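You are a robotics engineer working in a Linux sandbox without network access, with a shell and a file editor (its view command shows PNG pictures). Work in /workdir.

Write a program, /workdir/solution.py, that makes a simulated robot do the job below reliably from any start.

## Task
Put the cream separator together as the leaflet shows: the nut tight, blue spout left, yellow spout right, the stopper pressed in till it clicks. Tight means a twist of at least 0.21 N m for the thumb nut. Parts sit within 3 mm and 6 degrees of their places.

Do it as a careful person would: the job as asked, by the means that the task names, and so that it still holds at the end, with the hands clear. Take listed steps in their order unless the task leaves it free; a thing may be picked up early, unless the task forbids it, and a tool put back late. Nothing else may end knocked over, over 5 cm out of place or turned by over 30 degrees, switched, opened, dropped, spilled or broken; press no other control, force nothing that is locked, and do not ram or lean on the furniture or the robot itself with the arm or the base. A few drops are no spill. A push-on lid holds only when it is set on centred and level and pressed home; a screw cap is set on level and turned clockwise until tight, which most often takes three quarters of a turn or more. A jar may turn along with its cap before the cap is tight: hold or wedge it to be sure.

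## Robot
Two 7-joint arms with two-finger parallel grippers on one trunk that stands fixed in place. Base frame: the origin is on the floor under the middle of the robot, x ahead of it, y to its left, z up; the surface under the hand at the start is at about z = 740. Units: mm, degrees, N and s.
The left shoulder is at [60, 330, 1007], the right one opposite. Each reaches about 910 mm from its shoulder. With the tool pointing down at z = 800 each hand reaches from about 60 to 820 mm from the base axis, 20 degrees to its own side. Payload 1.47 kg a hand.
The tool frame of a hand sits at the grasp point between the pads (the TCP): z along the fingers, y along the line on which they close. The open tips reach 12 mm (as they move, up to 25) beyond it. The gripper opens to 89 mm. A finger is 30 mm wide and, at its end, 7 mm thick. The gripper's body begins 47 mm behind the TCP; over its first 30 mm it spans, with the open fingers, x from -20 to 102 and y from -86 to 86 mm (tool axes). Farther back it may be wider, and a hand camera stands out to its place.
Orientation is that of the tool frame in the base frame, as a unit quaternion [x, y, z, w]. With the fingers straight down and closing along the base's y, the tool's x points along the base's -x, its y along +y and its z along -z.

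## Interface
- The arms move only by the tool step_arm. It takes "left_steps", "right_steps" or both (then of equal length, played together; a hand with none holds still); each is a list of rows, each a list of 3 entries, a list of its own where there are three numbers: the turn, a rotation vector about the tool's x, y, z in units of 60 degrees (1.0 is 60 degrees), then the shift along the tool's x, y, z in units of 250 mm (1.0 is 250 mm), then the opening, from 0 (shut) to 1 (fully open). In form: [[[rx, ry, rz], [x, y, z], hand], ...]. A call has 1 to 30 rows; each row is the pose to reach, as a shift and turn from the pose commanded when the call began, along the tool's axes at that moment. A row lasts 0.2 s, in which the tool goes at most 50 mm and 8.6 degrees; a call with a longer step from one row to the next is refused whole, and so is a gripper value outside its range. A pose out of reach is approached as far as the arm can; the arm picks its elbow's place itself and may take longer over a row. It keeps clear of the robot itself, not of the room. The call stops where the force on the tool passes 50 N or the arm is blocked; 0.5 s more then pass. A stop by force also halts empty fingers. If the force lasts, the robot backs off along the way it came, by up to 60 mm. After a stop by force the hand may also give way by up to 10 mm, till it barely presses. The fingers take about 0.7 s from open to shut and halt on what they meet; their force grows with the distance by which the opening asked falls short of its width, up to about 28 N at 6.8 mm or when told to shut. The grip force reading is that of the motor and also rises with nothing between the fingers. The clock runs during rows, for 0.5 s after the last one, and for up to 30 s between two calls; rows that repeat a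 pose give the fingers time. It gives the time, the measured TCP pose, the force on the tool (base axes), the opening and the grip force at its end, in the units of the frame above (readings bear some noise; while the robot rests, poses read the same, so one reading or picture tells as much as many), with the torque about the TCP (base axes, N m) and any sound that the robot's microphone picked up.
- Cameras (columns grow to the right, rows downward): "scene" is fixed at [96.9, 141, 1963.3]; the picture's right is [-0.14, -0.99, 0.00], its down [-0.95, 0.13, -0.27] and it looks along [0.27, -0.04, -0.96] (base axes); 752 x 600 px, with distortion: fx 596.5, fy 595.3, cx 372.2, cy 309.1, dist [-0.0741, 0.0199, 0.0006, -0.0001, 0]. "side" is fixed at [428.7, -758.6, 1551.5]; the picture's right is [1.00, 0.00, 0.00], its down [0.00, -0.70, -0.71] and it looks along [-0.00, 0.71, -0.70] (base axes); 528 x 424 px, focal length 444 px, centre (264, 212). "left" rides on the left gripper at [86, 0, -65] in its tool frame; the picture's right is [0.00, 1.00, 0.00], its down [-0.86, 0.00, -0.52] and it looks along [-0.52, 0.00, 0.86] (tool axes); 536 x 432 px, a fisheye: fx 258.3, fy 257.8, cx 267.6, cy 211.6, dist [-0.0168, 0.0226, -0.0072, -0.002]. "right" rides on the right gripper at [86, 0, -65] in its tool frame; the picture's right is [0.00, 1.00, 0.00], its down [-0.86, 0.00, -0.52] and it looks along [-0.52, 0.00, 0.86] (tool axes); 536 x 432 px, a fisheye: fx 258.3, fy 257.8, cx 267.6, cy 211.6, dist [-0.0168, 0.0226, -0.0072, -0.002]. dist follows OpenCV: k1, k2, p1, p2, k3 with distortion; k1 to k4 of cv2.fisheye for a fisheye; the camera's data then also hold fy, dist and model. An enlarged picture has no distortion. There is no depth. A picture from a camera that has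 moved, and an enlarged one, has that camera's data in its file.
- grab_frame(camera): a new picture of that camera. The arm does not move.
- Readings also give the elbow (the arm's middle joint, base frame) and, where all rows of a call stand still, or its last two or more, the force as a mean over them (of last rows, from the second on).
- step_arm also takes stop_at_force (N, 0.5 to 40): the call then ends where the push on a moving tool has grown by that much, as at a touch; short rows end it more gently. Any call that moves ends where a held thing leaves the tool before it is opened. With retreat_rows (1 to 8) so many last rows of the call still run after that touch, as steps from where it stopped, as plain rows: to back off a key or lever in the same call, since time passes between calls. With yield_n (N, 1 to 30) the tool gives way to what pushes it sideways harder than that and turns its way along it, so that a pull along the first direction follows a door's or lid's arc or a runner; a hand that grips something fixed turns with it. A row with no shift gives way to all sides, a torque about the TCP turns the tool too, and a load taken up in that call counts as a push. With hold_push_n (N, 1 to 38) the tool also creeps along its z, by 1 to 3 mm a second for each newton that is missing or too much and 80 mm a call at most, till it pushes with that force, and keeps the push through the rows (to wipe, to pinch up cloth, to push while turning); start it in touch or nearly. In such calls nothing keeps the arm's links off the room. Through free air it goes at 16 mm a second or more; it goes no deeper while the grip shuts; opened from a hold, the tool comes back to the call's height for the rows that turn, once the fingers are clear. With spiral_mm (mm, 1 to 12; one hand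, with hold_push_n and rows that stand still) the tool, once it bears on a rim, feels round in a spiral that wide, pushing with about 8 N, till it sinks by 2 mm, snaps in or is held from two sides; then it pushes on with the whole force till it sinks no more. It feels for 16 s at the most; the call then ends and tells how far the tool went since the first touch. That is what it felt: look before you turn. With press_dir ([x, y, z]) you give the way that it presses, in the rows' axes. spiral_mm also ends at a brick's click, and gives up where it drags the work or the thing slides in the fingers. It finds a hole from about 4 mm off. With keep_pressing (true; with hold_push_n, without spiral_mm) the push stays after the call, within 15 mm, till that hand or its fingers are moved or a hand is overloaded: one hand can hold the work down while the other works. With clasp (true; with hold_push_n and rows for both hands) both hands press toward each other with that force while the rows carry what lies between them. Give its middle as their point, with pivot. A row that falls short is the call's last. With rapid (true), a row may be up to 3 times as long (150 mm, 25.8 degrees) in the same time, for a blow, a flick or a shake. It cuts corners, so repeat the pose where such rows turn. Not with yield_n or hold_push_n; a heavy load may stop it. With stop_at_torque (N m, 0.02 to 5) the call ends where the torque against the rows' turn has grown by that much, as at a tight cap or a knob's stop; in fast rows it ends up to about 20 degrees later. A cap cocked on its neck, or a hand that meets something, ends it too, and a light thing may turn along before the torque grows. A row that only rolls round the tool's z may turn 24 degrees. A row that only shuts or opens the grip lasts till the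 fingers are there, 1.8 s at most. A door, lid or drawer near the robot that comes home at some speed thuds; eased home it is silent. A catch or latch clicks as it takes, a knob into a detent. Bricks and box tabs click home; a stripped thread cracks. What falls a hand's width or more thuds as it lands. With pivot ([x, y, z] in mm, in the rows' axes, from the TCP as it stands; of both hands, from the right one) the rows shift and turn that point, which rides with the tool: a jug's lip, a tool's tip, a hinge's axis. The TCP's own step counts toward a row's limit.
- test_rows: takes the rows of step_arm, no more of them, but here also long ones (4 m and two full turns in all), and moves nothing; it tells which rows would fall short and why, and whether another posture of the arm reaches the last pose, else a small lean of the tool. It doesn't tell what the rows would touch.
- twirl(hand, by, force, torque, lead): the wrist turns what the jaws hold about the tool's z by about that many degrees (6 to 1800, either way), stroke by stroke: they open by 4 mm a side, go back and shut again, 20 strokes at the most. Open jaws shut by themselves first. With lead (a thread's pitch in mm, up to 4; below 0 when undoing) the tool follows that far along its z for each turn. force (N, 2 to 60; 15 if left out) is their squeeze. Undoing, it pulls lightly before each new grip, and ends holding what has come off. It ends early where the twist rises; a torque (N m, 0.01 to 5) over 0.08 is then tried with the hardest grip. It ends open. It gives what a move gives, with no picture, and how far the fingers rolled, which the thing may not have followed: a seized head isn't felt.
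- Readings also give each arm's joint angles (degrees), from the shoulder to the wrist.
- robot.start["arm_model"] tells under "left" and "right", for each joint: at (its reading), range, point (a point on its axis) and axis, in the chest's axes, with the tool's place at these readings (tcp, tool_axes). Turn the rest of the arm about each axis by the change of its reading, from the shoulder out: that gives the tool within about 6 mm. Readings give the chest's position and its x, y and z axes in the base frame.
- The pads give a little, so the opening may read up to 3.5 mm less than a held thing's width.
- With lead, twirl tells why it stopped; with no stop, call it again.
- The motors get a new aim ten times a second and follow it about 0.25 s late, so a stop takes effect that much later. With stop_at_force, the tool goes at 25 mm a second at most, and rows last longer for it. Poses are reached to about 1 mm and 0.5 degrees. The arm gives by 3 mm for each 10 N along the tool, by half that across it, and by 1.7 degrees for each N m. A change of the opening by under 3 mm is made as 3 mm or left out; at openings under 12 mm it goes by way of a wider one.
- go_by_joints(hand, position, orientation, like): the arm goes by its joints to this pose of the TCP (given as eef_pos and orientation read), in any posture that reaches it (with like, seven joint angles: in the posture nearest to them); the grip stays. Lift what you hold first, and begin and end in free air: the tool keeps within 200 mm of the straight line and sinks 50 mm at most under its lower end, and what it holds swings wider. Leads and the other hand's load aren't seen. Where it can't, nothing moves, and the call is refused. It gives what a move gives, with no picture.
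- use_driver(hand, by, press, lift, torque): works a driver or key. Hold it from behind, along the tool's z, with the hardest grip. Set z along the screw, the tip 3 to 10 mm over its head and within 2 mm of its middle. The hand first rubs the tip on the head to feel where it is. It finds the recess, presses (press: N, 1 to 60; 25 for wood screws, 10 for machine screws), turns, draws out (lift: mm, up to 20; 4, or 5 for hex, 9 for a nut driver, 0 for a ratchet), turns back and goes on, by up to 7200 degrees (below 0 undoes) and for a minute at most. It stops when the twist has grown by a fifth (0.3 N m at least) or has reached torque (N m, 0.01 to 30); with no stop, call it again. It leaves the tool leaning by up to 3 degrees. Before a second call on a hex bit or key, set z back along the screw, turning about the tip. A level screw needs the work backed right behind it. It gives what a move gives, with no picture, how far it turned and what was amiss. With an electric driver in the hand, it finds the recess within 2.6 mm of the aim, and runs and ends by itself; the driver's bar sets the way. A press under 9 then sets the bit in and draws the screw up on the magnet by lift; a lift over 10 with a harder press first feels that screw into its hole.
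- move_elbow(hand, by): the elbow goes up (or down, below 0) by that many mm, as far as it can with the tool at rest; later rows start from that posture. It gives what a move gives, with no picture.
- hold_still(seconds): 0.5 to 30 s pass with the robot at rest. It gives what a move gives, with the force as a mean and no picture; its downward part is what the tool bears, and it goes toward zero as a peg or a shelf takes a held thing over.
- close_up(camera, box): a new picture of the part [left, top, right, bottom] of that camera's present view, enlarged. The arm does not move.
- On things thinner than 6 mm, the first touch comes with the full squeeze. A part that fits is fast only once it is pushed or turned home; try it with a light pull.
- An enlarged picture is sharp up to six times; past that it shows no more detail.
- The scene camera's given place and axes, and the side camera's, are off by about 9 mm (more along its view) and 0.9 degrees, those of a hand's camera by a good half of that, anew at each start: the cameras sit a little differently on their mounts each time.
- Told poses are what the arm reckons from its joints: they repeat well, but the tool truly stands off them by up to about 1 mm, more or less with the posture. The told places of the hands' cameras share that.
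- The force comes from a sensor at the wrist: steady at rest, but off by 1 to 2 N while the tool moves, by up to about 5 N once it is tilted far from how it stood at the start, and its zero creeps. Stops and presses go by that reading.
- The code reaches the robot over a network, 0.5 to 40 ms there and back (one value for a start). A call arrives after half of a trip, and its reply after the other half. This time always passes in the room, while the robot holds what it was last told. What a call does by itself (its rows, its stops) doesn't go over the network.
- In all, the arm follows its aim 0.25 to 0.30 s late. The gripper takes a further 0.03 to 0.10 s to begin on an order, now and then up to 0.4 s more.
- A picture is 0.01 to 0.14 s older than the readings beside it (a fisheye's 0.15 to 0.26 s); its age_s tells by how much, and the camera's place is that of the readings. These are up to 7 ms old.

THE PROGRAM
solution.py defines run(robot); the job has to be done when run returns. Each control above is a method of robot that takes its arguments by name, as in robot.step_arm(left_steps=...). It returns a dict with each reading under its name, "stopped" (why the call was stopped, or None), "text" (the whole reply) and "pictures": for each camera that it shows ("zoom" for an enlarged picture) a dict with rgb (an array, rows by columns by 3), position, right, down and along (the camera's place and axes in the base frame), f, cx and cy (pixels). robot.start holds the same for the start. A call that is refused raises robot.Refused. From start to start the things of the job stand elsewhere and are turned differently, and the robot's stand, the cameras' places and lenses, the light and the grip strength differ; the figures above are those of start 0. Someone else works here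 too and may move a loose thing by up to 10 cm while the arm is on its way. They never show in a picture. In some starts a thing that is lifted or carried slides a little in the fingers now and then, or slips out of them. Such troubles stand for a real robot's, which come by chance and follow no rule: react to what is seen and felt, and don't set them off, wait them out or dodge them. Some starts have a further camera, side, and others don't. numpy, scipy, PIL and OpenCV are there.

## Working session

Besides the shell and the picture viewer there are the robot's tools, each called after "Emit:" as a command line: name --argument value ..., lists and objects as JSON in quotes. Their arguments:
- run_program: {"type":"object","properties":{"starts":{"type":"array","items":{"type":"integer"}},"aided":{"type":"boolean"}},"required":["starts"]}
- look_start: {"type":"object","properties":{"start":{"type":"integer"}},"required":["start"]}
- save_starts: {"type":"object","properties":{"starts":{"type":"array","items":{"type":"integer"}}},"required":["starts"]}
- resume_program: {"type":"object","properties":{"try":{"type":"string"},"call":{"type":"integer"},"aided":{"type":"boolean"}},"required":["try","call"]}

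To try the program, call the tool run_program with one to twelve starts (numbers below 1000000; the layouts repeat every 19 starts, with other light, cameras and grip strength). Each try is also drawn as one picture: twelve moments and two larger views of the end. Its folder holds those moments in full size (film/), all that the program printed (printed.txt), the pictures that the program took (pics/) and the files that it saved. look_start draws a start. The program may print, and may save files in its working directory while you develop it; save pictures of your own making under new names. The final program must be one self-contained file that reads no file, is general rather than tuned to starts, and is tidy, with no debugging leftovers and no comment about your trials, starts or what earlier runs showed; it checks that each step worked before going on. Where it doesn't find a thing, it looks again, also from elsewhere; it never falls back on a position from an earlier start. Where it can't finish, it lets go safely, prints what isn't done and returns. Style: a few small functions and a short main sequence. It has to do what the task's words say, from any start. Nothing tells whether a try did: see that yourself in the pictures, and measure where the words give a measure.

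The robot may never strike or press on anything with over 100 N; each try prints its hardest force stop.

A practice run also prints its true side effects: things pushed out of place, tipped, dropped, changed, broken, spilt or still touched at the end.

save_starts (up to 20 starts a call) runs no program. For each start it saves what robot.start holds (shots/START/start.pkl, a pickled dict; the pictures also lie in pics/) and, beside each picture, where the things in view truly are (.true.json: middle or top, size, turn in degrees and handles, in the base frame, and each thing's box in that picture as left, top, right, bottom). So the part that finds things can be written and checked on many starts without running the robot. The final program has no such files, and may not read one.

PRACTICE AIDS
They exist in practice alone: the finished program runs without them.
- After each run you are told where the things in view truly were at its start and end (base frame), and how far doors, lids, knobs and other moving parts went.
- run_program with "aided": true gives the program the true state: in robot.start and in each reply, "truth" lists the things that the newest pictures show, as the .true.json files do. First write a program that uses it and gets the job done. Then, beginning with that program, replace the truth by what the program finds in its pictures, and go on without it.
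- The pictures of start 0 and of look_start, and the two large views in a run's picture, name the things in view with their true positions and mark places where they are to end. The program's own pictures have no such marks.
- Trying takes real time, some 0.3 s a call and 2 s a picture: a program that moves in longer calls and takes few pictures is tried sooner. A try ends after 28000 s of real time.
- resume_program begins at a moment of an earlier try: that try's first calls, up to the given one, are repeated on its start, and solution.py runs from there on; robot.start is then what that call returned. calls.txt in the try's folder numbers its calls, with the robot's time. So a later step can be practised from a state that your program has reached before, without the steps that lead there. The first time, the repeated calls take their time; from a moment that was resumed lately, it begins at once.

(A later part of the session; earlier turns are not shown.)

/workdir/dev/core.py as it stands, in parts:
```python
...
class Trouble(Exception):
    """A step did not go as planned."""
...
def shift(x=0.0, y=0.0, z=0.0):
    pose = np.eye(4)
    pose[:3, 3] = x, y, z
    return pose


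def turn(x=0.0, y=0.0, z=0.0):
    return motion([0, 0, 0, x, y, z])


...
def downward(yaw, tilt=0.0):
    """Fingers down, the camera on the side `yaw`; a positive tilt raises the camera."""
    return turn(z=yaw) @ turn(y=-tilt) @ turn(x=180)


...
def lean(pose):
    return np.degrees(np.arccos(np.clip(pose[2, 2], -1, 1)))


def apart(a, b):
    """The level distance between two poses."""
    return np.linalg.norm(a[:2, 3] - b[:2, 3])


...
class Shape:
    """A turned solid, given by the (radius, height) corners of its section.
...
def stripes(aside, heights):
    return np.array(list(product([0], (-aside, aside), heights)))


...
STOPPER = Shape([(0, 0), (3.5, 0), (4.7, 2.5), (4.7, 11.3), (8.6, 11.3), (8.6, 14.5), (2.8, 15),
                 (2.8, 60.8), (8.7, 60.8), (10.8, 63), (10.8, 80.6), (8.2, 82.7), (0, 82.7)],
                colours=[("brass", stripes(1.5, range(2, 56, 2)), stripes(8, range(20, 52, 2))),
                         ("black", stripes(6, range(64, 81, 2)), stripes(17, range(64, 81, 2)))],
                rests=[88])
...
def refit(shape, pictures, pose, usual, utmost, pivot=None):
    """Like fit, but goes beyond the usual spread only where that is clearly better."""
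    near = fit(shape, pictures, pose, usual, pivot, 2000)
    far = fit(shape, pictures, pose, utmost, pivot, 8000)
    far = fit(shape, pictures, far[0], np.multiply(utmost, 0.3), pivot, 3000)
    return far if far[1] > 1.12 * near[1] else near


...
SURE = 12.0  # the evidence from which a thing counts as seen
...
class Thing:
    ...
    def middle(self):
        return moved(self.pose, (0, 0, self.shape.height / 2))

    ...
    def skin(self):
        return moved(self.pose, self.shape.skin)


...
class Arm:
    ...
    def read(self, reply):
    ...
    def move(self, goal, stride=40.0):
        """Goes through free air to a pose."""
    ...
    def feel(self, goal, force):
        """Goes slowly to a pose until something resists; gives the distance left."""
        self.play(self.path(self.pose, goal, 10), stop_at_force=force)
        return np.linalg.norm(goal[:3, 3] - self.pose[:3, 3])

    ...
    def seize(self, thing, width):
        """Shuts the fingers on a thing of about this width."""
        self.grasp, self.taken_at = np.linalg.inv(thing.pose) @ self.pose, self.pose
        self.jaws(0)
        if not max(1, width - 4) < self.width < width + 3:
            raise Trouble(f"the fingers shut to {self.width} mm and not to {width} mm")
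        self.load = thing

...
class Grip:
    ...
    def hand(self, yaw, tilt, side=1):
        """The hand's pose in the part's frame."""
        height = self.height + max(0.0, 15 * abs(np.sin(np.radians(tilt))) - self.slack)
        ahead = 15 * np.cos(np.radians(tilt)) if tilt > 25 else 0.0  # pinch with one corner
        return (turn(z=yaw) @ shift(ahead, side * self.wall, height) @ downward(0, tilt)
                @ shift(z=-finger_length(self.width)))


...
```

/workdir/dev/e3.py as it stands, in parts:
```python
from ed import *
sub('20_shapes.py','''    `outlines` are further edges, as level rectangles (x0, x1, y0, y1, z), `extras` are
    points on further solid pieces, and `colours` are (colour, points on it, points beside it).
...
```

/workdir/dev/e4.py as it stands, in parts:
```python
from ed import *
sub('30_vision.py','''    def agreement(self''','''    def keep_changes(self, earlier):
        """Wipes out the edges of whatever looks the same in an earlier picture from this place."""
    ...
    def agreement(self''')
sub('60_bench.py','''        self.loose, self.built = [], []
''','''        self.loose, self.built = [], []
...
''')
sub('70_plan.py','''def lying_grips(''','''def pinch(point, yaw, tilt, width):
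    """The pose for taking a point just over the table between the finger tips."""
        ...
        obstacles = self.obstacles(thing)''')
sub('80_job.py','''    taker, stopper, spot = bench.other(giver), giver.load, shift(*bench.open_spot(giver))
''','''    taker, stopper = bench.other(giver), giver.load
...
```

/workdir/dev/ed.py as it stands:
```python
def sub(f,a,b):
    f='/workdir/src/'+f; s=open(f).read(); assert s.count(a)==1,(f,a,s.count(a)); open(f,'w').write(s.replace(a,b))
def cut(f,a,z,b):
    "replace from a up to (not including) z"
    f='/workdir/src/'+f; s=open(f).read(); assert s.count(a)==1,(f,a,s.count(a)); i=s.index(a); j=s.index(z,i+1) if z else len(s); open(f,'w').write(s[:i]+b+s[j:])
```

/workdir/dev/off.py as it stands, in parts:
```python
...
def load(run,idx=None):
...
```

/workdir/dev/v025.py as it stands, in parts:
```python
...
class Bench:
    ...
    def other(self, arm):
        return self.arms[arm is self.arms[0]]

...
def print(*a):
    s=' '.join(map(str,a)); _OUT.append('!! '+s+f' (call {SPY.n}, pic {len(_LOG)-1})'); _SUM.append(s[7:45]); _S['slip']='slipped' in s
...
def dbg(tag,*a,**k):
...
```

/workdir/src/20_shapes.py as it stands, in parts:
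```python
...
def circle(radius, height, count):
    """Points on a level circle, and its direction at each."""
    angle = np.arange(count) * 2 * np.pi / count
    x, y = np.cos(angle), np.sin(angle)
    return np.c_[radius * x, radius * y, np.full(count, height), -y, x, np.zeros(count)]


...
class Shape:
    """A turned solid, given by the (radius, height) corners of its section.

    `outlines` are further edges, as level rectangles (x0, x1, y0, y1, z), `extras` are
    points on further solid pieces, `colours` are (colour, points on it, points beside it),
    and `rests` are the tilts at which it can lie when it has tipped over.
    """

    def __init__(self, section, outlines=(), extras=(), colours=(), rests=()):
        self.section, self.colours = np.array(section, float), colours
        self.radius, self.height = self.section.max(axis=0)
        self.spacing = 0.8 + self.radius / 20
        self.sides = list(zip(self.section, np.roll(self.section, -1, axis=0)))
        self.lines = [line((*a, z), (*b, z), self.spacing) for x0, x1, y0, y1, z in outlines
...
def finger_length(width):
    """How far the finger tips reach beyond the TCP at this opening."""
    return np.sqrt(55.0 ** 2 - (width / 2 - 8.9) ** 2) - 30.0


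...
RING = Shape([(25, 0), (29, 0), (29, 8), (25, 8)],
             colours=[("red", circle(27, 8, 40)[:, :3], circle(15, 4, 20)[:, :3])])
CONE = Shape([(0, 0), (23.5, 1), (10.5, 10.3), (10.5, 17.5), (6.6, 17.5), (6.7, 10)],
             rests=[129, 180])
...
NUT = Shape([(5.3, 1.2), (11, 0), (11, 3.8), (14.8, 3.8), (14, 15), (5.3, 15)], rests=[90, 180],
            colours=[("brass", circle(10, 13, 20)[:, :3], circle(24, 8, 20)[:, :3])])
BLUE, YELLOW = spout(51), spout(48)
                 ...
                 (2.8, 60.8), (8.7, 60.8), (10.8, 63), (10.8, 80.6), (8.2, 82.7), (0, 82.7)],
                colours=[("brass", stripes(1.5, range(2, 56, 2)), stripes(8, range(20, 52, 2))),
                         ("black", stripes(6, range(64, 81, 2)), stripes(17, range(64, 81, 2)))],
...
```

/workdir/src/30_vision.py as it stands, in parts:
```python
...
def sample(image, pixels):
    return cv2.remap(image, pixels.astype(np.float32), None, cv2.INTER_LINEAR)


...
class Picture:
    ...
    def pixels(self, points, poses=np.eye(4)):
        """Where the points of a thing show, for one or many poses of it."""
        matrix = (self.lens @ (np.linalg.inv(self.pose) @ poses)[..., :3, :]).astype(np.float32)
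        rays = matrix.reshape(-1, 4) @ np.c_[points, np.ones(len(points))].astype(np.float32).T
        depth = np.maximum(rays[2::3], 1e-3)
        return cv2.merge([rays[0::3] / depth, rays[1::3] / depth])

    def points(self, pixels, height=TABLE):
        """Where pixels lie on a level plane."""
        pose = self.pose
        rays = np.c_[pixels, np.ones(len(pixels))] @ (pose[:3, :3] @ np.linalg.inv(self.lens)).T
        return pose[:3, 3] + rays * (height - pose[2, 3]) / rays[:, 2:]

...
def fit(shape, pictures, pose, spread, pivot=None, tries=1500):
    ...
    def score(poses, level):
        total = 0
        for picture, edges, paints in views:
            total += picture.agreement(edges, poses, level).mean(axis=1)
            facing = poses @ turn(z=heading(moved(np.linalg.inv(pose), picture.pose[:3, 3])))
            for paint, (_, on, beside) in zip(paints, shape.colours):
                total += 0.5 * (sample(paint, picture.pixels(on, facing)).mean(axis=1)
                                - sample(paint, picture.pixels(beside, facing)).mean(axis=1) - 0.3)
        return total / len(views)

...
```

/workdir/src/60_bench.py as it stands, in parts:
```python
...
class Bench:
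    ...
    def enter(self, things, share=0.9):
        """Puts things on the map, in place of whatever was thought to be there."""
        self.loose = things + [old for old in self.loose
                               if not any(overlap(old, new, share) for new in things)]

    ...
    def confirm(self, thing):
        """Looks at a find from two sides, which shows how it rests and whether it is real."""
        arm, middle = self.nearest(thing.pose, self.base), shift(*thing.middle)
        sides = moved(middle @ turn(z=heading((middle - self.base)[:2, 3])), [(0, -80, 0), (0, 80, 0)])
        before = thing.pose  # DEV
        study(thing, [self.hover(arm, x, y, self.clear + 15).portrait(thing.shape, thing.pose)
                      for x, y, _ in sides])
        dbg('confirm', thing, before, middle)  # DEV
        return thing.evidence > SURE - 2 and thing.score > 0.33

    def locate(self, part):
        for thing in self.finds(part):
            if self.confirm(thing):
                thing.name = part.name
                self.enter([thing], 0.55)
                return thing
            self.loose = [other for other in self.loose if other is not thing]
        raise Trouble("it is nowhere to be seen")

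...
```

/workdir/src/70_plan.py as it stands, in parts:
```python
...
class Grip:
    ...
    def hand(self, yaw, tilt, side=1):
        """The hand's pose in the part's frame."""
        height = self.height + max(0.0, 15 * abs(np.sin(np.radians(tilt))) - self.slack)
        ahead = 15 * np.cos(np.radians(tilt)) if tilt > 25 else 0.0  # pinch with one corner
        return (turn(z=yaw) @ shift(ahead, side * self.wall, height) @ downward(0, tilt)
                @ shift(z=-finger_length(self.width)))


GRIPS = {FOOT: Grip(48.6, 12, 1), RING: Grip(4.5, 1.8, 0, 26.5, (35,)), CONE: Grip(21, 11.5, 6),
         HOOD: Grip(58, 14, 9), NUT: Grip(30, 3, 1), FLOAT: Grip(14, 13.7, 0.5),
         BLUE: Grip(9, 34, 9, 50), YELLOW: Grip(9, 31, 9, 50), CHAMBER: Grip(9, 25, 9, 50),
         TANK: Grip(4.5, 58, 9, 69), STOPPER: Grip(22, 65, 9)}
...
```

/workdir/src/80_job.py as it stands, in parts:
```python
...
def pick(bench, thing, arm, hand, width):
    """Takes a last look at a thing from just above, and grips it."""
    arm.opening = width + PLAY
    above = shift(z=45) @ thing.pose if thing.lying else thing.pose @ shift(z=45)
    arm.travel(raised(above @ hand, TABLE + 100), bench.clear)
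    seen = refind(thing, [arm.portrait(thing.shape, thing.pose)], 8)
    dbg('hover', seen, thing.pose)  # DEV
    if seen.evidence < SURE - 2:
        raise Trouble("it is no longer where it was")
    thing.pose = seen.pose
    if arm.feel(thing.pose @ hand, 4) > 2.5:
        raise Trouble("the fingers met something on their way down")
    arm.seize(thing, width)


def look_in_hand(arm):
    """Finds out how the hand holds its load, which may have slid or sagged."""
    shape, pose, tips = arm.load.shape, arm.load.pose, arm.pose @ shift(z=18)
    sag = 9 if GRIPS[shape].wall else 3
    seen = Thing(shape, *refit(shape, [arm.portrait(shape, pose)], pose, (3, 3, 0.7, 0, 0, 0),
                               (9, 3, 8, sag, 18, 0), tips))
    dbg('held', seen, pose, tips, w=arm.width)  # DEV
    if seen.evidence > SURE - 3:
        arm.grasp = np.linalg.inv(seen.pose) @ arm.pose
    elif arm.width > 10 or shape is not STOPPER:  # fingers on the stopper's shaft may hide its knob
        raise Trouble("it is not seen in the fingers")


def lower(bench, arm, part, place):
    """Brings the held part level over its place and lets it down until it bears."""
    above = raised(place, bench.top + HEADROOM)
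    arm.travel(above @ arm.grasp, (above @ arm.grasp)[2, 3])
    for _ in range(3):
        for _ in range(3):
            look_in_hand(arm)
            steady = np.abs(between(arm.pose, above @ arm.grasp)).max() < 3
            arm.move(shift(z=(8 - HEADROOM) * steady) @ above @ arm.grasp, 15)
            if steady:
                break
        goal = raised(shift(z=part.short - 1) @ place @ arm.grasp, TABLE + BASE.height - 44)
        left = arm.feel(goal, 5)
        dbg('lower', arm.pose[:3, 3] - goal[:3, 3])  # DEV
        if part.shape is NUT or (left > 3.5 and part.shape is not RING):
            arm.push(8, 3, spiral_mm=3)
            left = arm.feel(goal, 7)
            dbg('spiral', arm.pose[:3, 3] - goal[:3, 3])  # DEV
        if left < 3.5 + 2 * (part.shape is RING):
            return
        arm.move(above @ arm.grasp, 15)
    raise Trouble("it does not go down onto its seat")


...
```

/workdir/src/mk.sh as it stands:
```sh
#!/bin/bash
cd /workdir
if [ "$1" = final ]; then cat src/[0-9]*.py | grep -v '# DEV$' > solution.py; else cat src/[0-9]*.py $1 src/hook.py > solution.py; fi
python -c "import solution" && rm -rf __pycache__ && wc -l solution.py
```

View /workdir/dev/a.png

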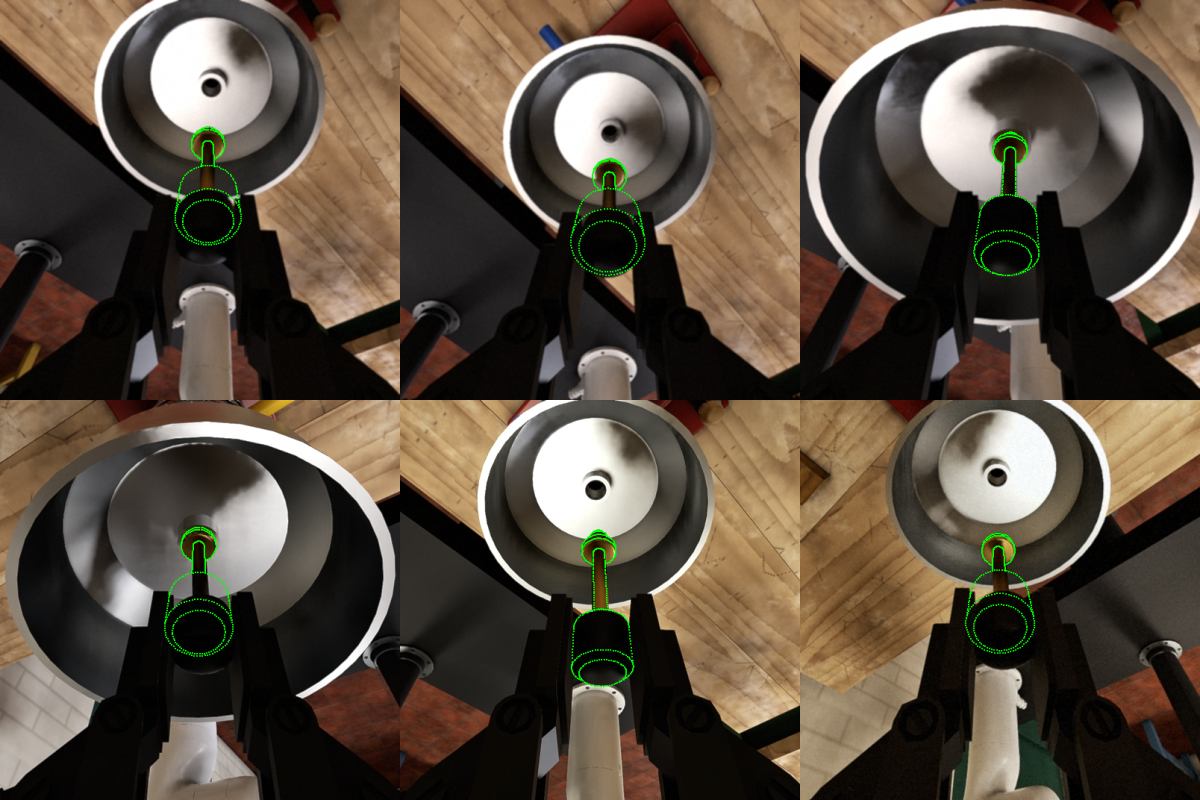

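```bash
cd /workdir/dev && cat > t1.py <<'EOF'
from off import *
from multiprocessing import Pool
br=STOPPER.colours[0]; on=STOPPER.colours[1][1]
V=[STOPPER,Shape(STOPPER.section,colours=[br,("black",on,stripes(14,range(16,36,2)))]),Shape(STOPPER.section,colours=[br])]
def one(run):
    run=run.split('/')[-1]; L=pickle.load(open(f'/workdir/runs/{run}/log.pkl','rb')); out=[]
    idx=[i for i,l in enumerate(L) if l['tag']=='held tank stopper' and not(L[i-1]['tag']==l['tag'] and L[i-1]['side']==l['side'])]
    if not idx: return out
    A,P=load(run,idx)
    for i in idx:
        p=P[i]; T0=p.fits[-1][2]; t=[t for t in p.truth if 'stopper' in t['name']]
        if not t: continue
        r=[]
        for v in V:
            th=Thing(v,*refit(v,[p],T0,(3,3,.7,0,0,0),(9,3,8,3,18,0),p.hand@shift(z=18))); r+=[np.linalg.norm(th.middle-t[0]['centre']),abs(lean(th.pose)-t[0]['tilt']),th.evidence]
        out.append([int(run.split('start')[1]),i,p.w,*r])
    return out
R=np.array(sum(Pool(2).map(one,sum([sorted(glob.glob(f'/workdir/runs/{r}_*')) for r in('019','025','029','030')],[])),[]))
np.set_printoptions(precision=1)
for m in(R[:,2]>10,R[:,2]<10):
    print(m.sum(),R[m,3:].mean(0)); print(R[m][(R[m][:,[6,9]].max(1)>3.5)|(R[m][:,[8,11]].min(1)<10)&(R[m][:,2]>10)])
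EOF
timeout 570 python t1.py
```

```text
37 [ 1.8  1.1 16.4  1.5  0.7 21.5  1.6  0.8 19.4]
[[ 76.  120.   21.6   5.4   7.   15.9   7.4   8.1  20.    2.5   0.8  17.9]
 [ 76.  150.   21.6   2.1   0.2  12.5   2.1   0.2  23.3   8.6  13.8  14.3]]
33 [ 2.2  3.  13.4  5.3  8.9 14.5  1.6  1.5 11.4]
[[ 33.  107.    6.8   8.   17.4  19.5   6.1  12.8  13.3   7.5  16.5  12.8]
 [ 37.  115.    6.8   1.3   0.2  20.2   8.9  15.9  15.8   1.3   0.2  12.6]
 [ 39.  116.    6.6   3.    0.6  21.6   6.6  22.7  15.6   3.    0.6  14.4]
 [ 50.  116.    6.8   1.5   0.2  18.4   8.7  15.   15.8   2.1   1.3  13.8]
 [ 53.  112.    6.8   4.7  11.5   3.7   4.8  11.8  14.    0.4   0.2   9.2]
 [ 59.  122.    6.7   0.8   0.1  18.    8.3  16.9  15.2   1.    0.9  13.3]
 [ 60.  117.    6.6   3.3   6.8   4.1   4.8  10.4  14.4   0.9   0.1   8.4]
 [ 62.  119.    6.7   1.9   0.1  20.6   9.4  17.3  15.4   1.8   0.1  13.7]
 [ 64.  115.    6.8   0.8   0.5  18.5   7.7  13.8  16.6   0.8   0.5  11.8]
 [ 64.  120.    6.8   2.1   4.5  19.8   6.   15.   11.9   1.    2.4  11.8]
 [ 64.  132.    6.8   1.7   0.1  16.6   8.6  14.6  15.7   2.2   0.9  11.5]
 [ 67.  110.    6.8   1.6   0.1  19.8   8.9  18.   17.3   1.6   0.1  12.2]
 [ 58.  115.    6.8   0.7   0.   19.7   7.9  16.   16.7   0.7   0.   12.3]
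 [ 71.  110.    6.8   6.9  16.   18.8   3.3   7.9  14.    6.9  16.   12. ]
 [ 72.  115.    6.8   4.9   9.6   3.6   7.2   5.7  12.6   0.7   0.4   7. ]
 [ 69.  116.    6.7   1.    0.1  21.5   9.   16.4  14.1   1.    0.1  13.9]
 [ 73.  139.    6.7   0.7   0.   19.5   8.5  16.2  14.1   0.7   0.   12. ]
 [ 74.  116.    6.7   0.5   0.1  15.1   6.   12.1  14.1   0.5   0.1   9.8]
 [ 75.  123.    6.8   1.4   0.9   7.9  15.9   0.1  14.4   1.4   1.   11.1]
 [ 77.  118.    6.8   2.2   1.3  17.7   6.1  12.4  13.3   2.3   1.   11.3]
 [ 78.  110.    6.8   2.2   1.3  20.7   6.1  13.8  17.5   2.2   1.3  14.1]]
```

```bash
cd /workdir/dev && python - <<'EOF'
s=open('t1.py').read()
s=s.replace('V=[STOPPER,Shape(STOPPER.section,colours=[br,("black",on,stripes(14,range(16,36,2)))]),Shape(STOPPER.section,colours=[br])]',
'V=[Shape(STOPPER.section,colours=[br]),Shape(STOPPER.section,colours=[br,("black",on,stripes(900,range(2)))]),Shape(STOPPER.section,colours=[br,("black",on,stripes(0.5,range(30,46,2)))])]')
s=s.replace(" and not(L[i-1]['tag']==l['tag'] and L[i-1]['side']==l['side'])]","]")
s=s.replace("T0=p.fits[-1][2];","G=G if i-1 in idx and L[i-1]['side']==L[i]['side'] else np.linalg.inv(p.hand)@p.fits[-1][2]; T0=p.hand@G;").replace('>3.5)','>4.5)').replace('[6,9]','[3,6,9]')
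open('t1.py','w').write(s)
EOF
timeout 570 python t1.py
```

```text
63 [ 1.8  0.8 19.3  1.6  0.6 26.7  2.6  2.  20.6]
[[ 76.  120.   21.6   2.5   0.8  17.9   2.5   0.8  25.5   8.5  18.7  16.3]
 [ 76.  125.   21.6   4.6   1.8  13.5   4.6   1.8  21.    6.3   0.1  13. ]
 [ 76.  126.   21.6   3.6   1.5  15.9   3.4   1.3  23.5   5.6   9.5  21.6]
 [ 76.  127.   21.6   3.2   1.4  15.9   3.2   1.4  23.4   5.2   8.9  21.6]
 [ 76.  132.   21.6   3.2   0.2  12.9   3.2   0.2  20.4  10.    3.   12. ]
 [ 76.  140.   21.6   1.4   0.1  12.2   1.4   0.1  19.8   5.4   1.3  10.3]
 [ 76.  141.   21.6   0.9   1.5  11.6   0.6   0.4  17.1   4.9   0.8   8. ]
 [ 76.  144.   21.6   1.4   0.4  18.8   1.4   0.4  26.4   5.8   7.3  19. ]
 [ 76.  145.   21.6   2.2   2.   13.5   2.2   2.   21.1   7.5   6.   13.2]
 [ 76.  150.   21.6   8.6  13.8  14.3   2.1   0.2  23.3   4.5   6.1  11.1]
 [ 76.  151.   21.6   0.8   0.5  14.3   0.5   0.3  21.8   5.2   6.2  10.8]
 [ 76.  159.   21.6   0.5   0.2  12.2   0.5   0.2  19.7  11.5   3.3  11.7]]
33 [ 1.6  1.5 11.4  1.9  1.9 18.   4.6  5.3 10.5]
[[ 33.  107.    6.8   7.5  16.5  12.8   8.   17.4  19.5  17.5   9.8  12.9]
 [ 36.  117.    6.7   1.1   0.8  17.2   1.2   0.8  24.7   7.9  17.5  12.5]
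 [ 42.  113.    6.6   0.3   0.3   9.9   0.3   0.3  16.5  12.6  23.    8.6]
 [ 59.  122.    6.7   1.    0.9  13.3   0.8   0.1  18.    6.8  11.6  10.3]
 [ 60.  117.    6.6   0.9   0.1   8.4   1.    0.1  14.4   9.3  17.6  10.9]
 [ 61.  107.    6.8   0.4   0.2  11.7   6.6   4.   15.    0.5   0.2   7.2]
 [ 67.  110.    6.8   1.6   0.1  12.2   1.6   0.1  19.8   8.9  18.   16.3]
 [ 71.  110.    6.8   6.9  16.   12.    6.9  16.   18.8  14.1  21.7   9.7]
 [ 72.  115.    6.8   0.7   0.4   7.    4.9   9.6  14.4   9.5  17.2   9.9]
 [ 75.  123.    6.8   1.4   1.   11.1   1.3   0.9  16.9  15.7   1.1  12.3]
 [ 76.  119.    6.8   2.6   1.    9.3   2.6   2.1  15.5  10.5   0.4   7.2]
 [ 82.  177.    6.8   1.8   2.    9.7   1.7   1.9  17.2  10.4  16.5   7.7]]
```

```bash
cd /workdir/dev && cat > e1.py <<'EOF'
from ed import *
sub('20_shapes.py','''`colours` are (colour, points on it, points beside it),
    and `rests`''','''`colours` are (colour, points, whether they have it),
    and `rests`''')
sub('20_shapes.py','[("red", circle(27, 8, 40)[:, :3], circle(15, 4, 20)[:, :3])]','[("red", circle(27, 8, 40), True), ("red", circle(15, 4, 20), False)]')
sub('20_shapes.py','[("brass", circle(10, 13, 20)[:, :3], circle(24, 8, 20)[:, :3])]','[("brass", circle(10, 13, 20), True), ("brass", circle(24, 8, 20), False)]')
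cut('20_shapes.py','                colours=[("brass", stripes','BLOCK =','''                colours=[("brass", stripes(1.5, range(2, 56, 2)), True),
                         ("brass", stripes(8, range(20, 52, 2)), False),
                         ("black", stripes(6, range(64, 81, 2)), True),
                         ("black", stripes(17, range(64, 81, 2)), False)], rests=[88])
HELD_STOPPER = Shape(STOPPER.section, colours=STOPPER.colours[:3])  # between black fingers
''')
sub('30_vision.py','''            for paint, (_, on, beside) in zip(paints, shape.colours):
                total += 0.5 * (sample(paint, picture.pixels(on, facing)).mean(axis=1)
                                - sample(paint, picture.pixels(beside, facing)).mean(axis=1) - 0.3)
''','''            for paint, (_, points, wanted) in zip(paints, shape.colours):
                share = sample(paint, picture.pixels(points[:, :3], facing)).mean(axis=1)
                total += 0.5 * (share - 0.3 if wanted else -share)
''')
sub('60_bench.py','thing.evidence > SURE - 2 and thing.score > 0.33','thing.evidence > SURE and thing.score > 0.33')
sub('60_bench.py','''                thing.name = part.name
                self.enter([thing], 0.55)
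''','''                if part.shape is not CONE:  # there is only one of its kind
                    self.loose = [other for other in self.loose if other.shape is not part.shape]
                thing.name = part.name
                self.enter([thing], 0.55)
''')
cut('70_plan.py','        height = self.height + max','\n\nGRIPS','''        angle, most = np.radians(tilt), 15 if self.wall else 8
        lift = max(0.0, 15 * abs(np.sin(angle)) - self.slack)
        ahead = lift and np.clip(lift / np.tan(angle), -most, most)  # grips nearer the low corner
        return (turn(z=yaw) @ shift(ahead, side * self.wall, self.height + lift) @ downward(0, tilt)
                @ shift(z=-finger_length(self.width)))
''')
sub('80_job.py','''    sag = 9 if GRIPS[shape].wall else 3
    seen = Thing(shape, *refit(shape, [arm''','''    sag, looks = 9 if GRIPS[shape].wall else 3, HELD_STOPPER if shape is STOPPER else shape
    seen = Thing(shape, *refit(looks, [arm''')
cut('80_job.py','    if seen.evidence > SURE - 3:','def lower','''    if seen.evidence < SURE - 3:
        raise Trouble("it is not seen in the fingers")
    arm.grasp = np.linalg.inv(seen.pose) @ arm.pose


''')
sub('80_job.py','''    arm.seize(thing, width)
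''','''    arm.seize(thing, width)
    outline = cKDTree(thing.skin[:, :2])
    if apart(thing.pose, bench.base) > 80 and any(
            outline.query(built.skin[:, :2])[0].min() < 8 for built in bench.built):
        outward = np.sign(thing.middle[1] - bench.base[1, 3])  # from under a spout's tube
        arm.move(shift(0, 35 * outward, 22) @ arm.pose, 15)
        dbg('drawn out')  # DEV
''')
sub('80_job.py','''        left = arm.feel(goal, 5)
''','''        arm.heard_snap = arm.partner.heard_snap = False
        left = arm.feel(goal, 5)
''')
EOF
python e1.py; cd ..; sed -n '/call 614/,$p' runs/030_start75/dbg.txt | cut -c1-120 | uniq -w 9 | sed -n 4,14p; sed -n '645,660p' runs/030_start75/calls.txt | tr '\n' ';'
```

```text
 confirm p121 ev25 d[0.1 0.9 0.0 0.0 -0.0 0.5] err[2.1 -0.8 0.0] lean88/88
 cost 13.152845832996539
 plan left tw10 tilt22 [765 183 771]
 hover p122 ev25 d[-1.0 2.3 -0.0 -0.0 0.0 1.7] err[1.1 0.3 0.0] lean88/88
 held p123 ev8 d[-3.3 0.3 -0.4 -0.0 1.9 -0.0] err[1.0 -0.7 -0.7] lean47/46 w6.8
 elbow right -213 [50.0 -51.0 -54.0 126.0 5.0 83.0 -84.0] [-12.0 -22.0 -14.0 124.0 35.0 98.0 -116.0]
  call 649: None stopped in row 1 (right hand): the held thing left the tool; the commanded pose is now the measured one
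 elbow left 122 [25.0 -51.0 -20.0 137.0 -15.0 92.0 11.0] [-1.0 -46.0 -5.0 138.0 -3.0 89.0 -4.0]
 held p124 ev19 d[-2.9 -0.3 3.9 0.8 19.1 -0.0] err[-0.4 -0.6 -0.2] lean19/18 w21.8
  call 658 short: time_s: 1049.4 left_eef_pos: [301.4, 365.1, 1070.8] left_orientation: [1.0, -0.001, 0.0, 0.001] left_f
  call 660 short: time_s: 1050.9 left_eef_pos: [301.5, 364.9, 1070.9] left_orientation: [1.0, -0.001, -0.001, 0.001] lef
645 1028.4 s move_elbow;646 1029.4 s step_arm;647 1031.8 s step_arm;648 1032.9 s step_arm;649 1033.9 s step_arm;650 1035.6 s step_arm;651 1036.3 s step_arm;652 1040.9 s step_arm;653 1042.1 s move_elbow;654 1043.5 s step_arm;655 1047.0 s step_arm;656 1048.0 s hold_still;657 1048.0 s close_up;658 1049.4 s step_arm;659 1050.1 s step_arm;660 1050.9 s step_arm;
```

```bash
cd /workdir && src/mk.sh && wc -l solution.py src/*.py
```

```text
1463 solution.py
  1463 solution.py
    82 src/10_geom.py
   141 src/20_shapes.py
   206 src/30_vision.py
   178 src/40_find.py
   208 src/50_arm.py
   161 src/60_bench.py
   134 src/70_plan.py
   302 src/80_job.py
    51 src/hook.py
  2926 total
```

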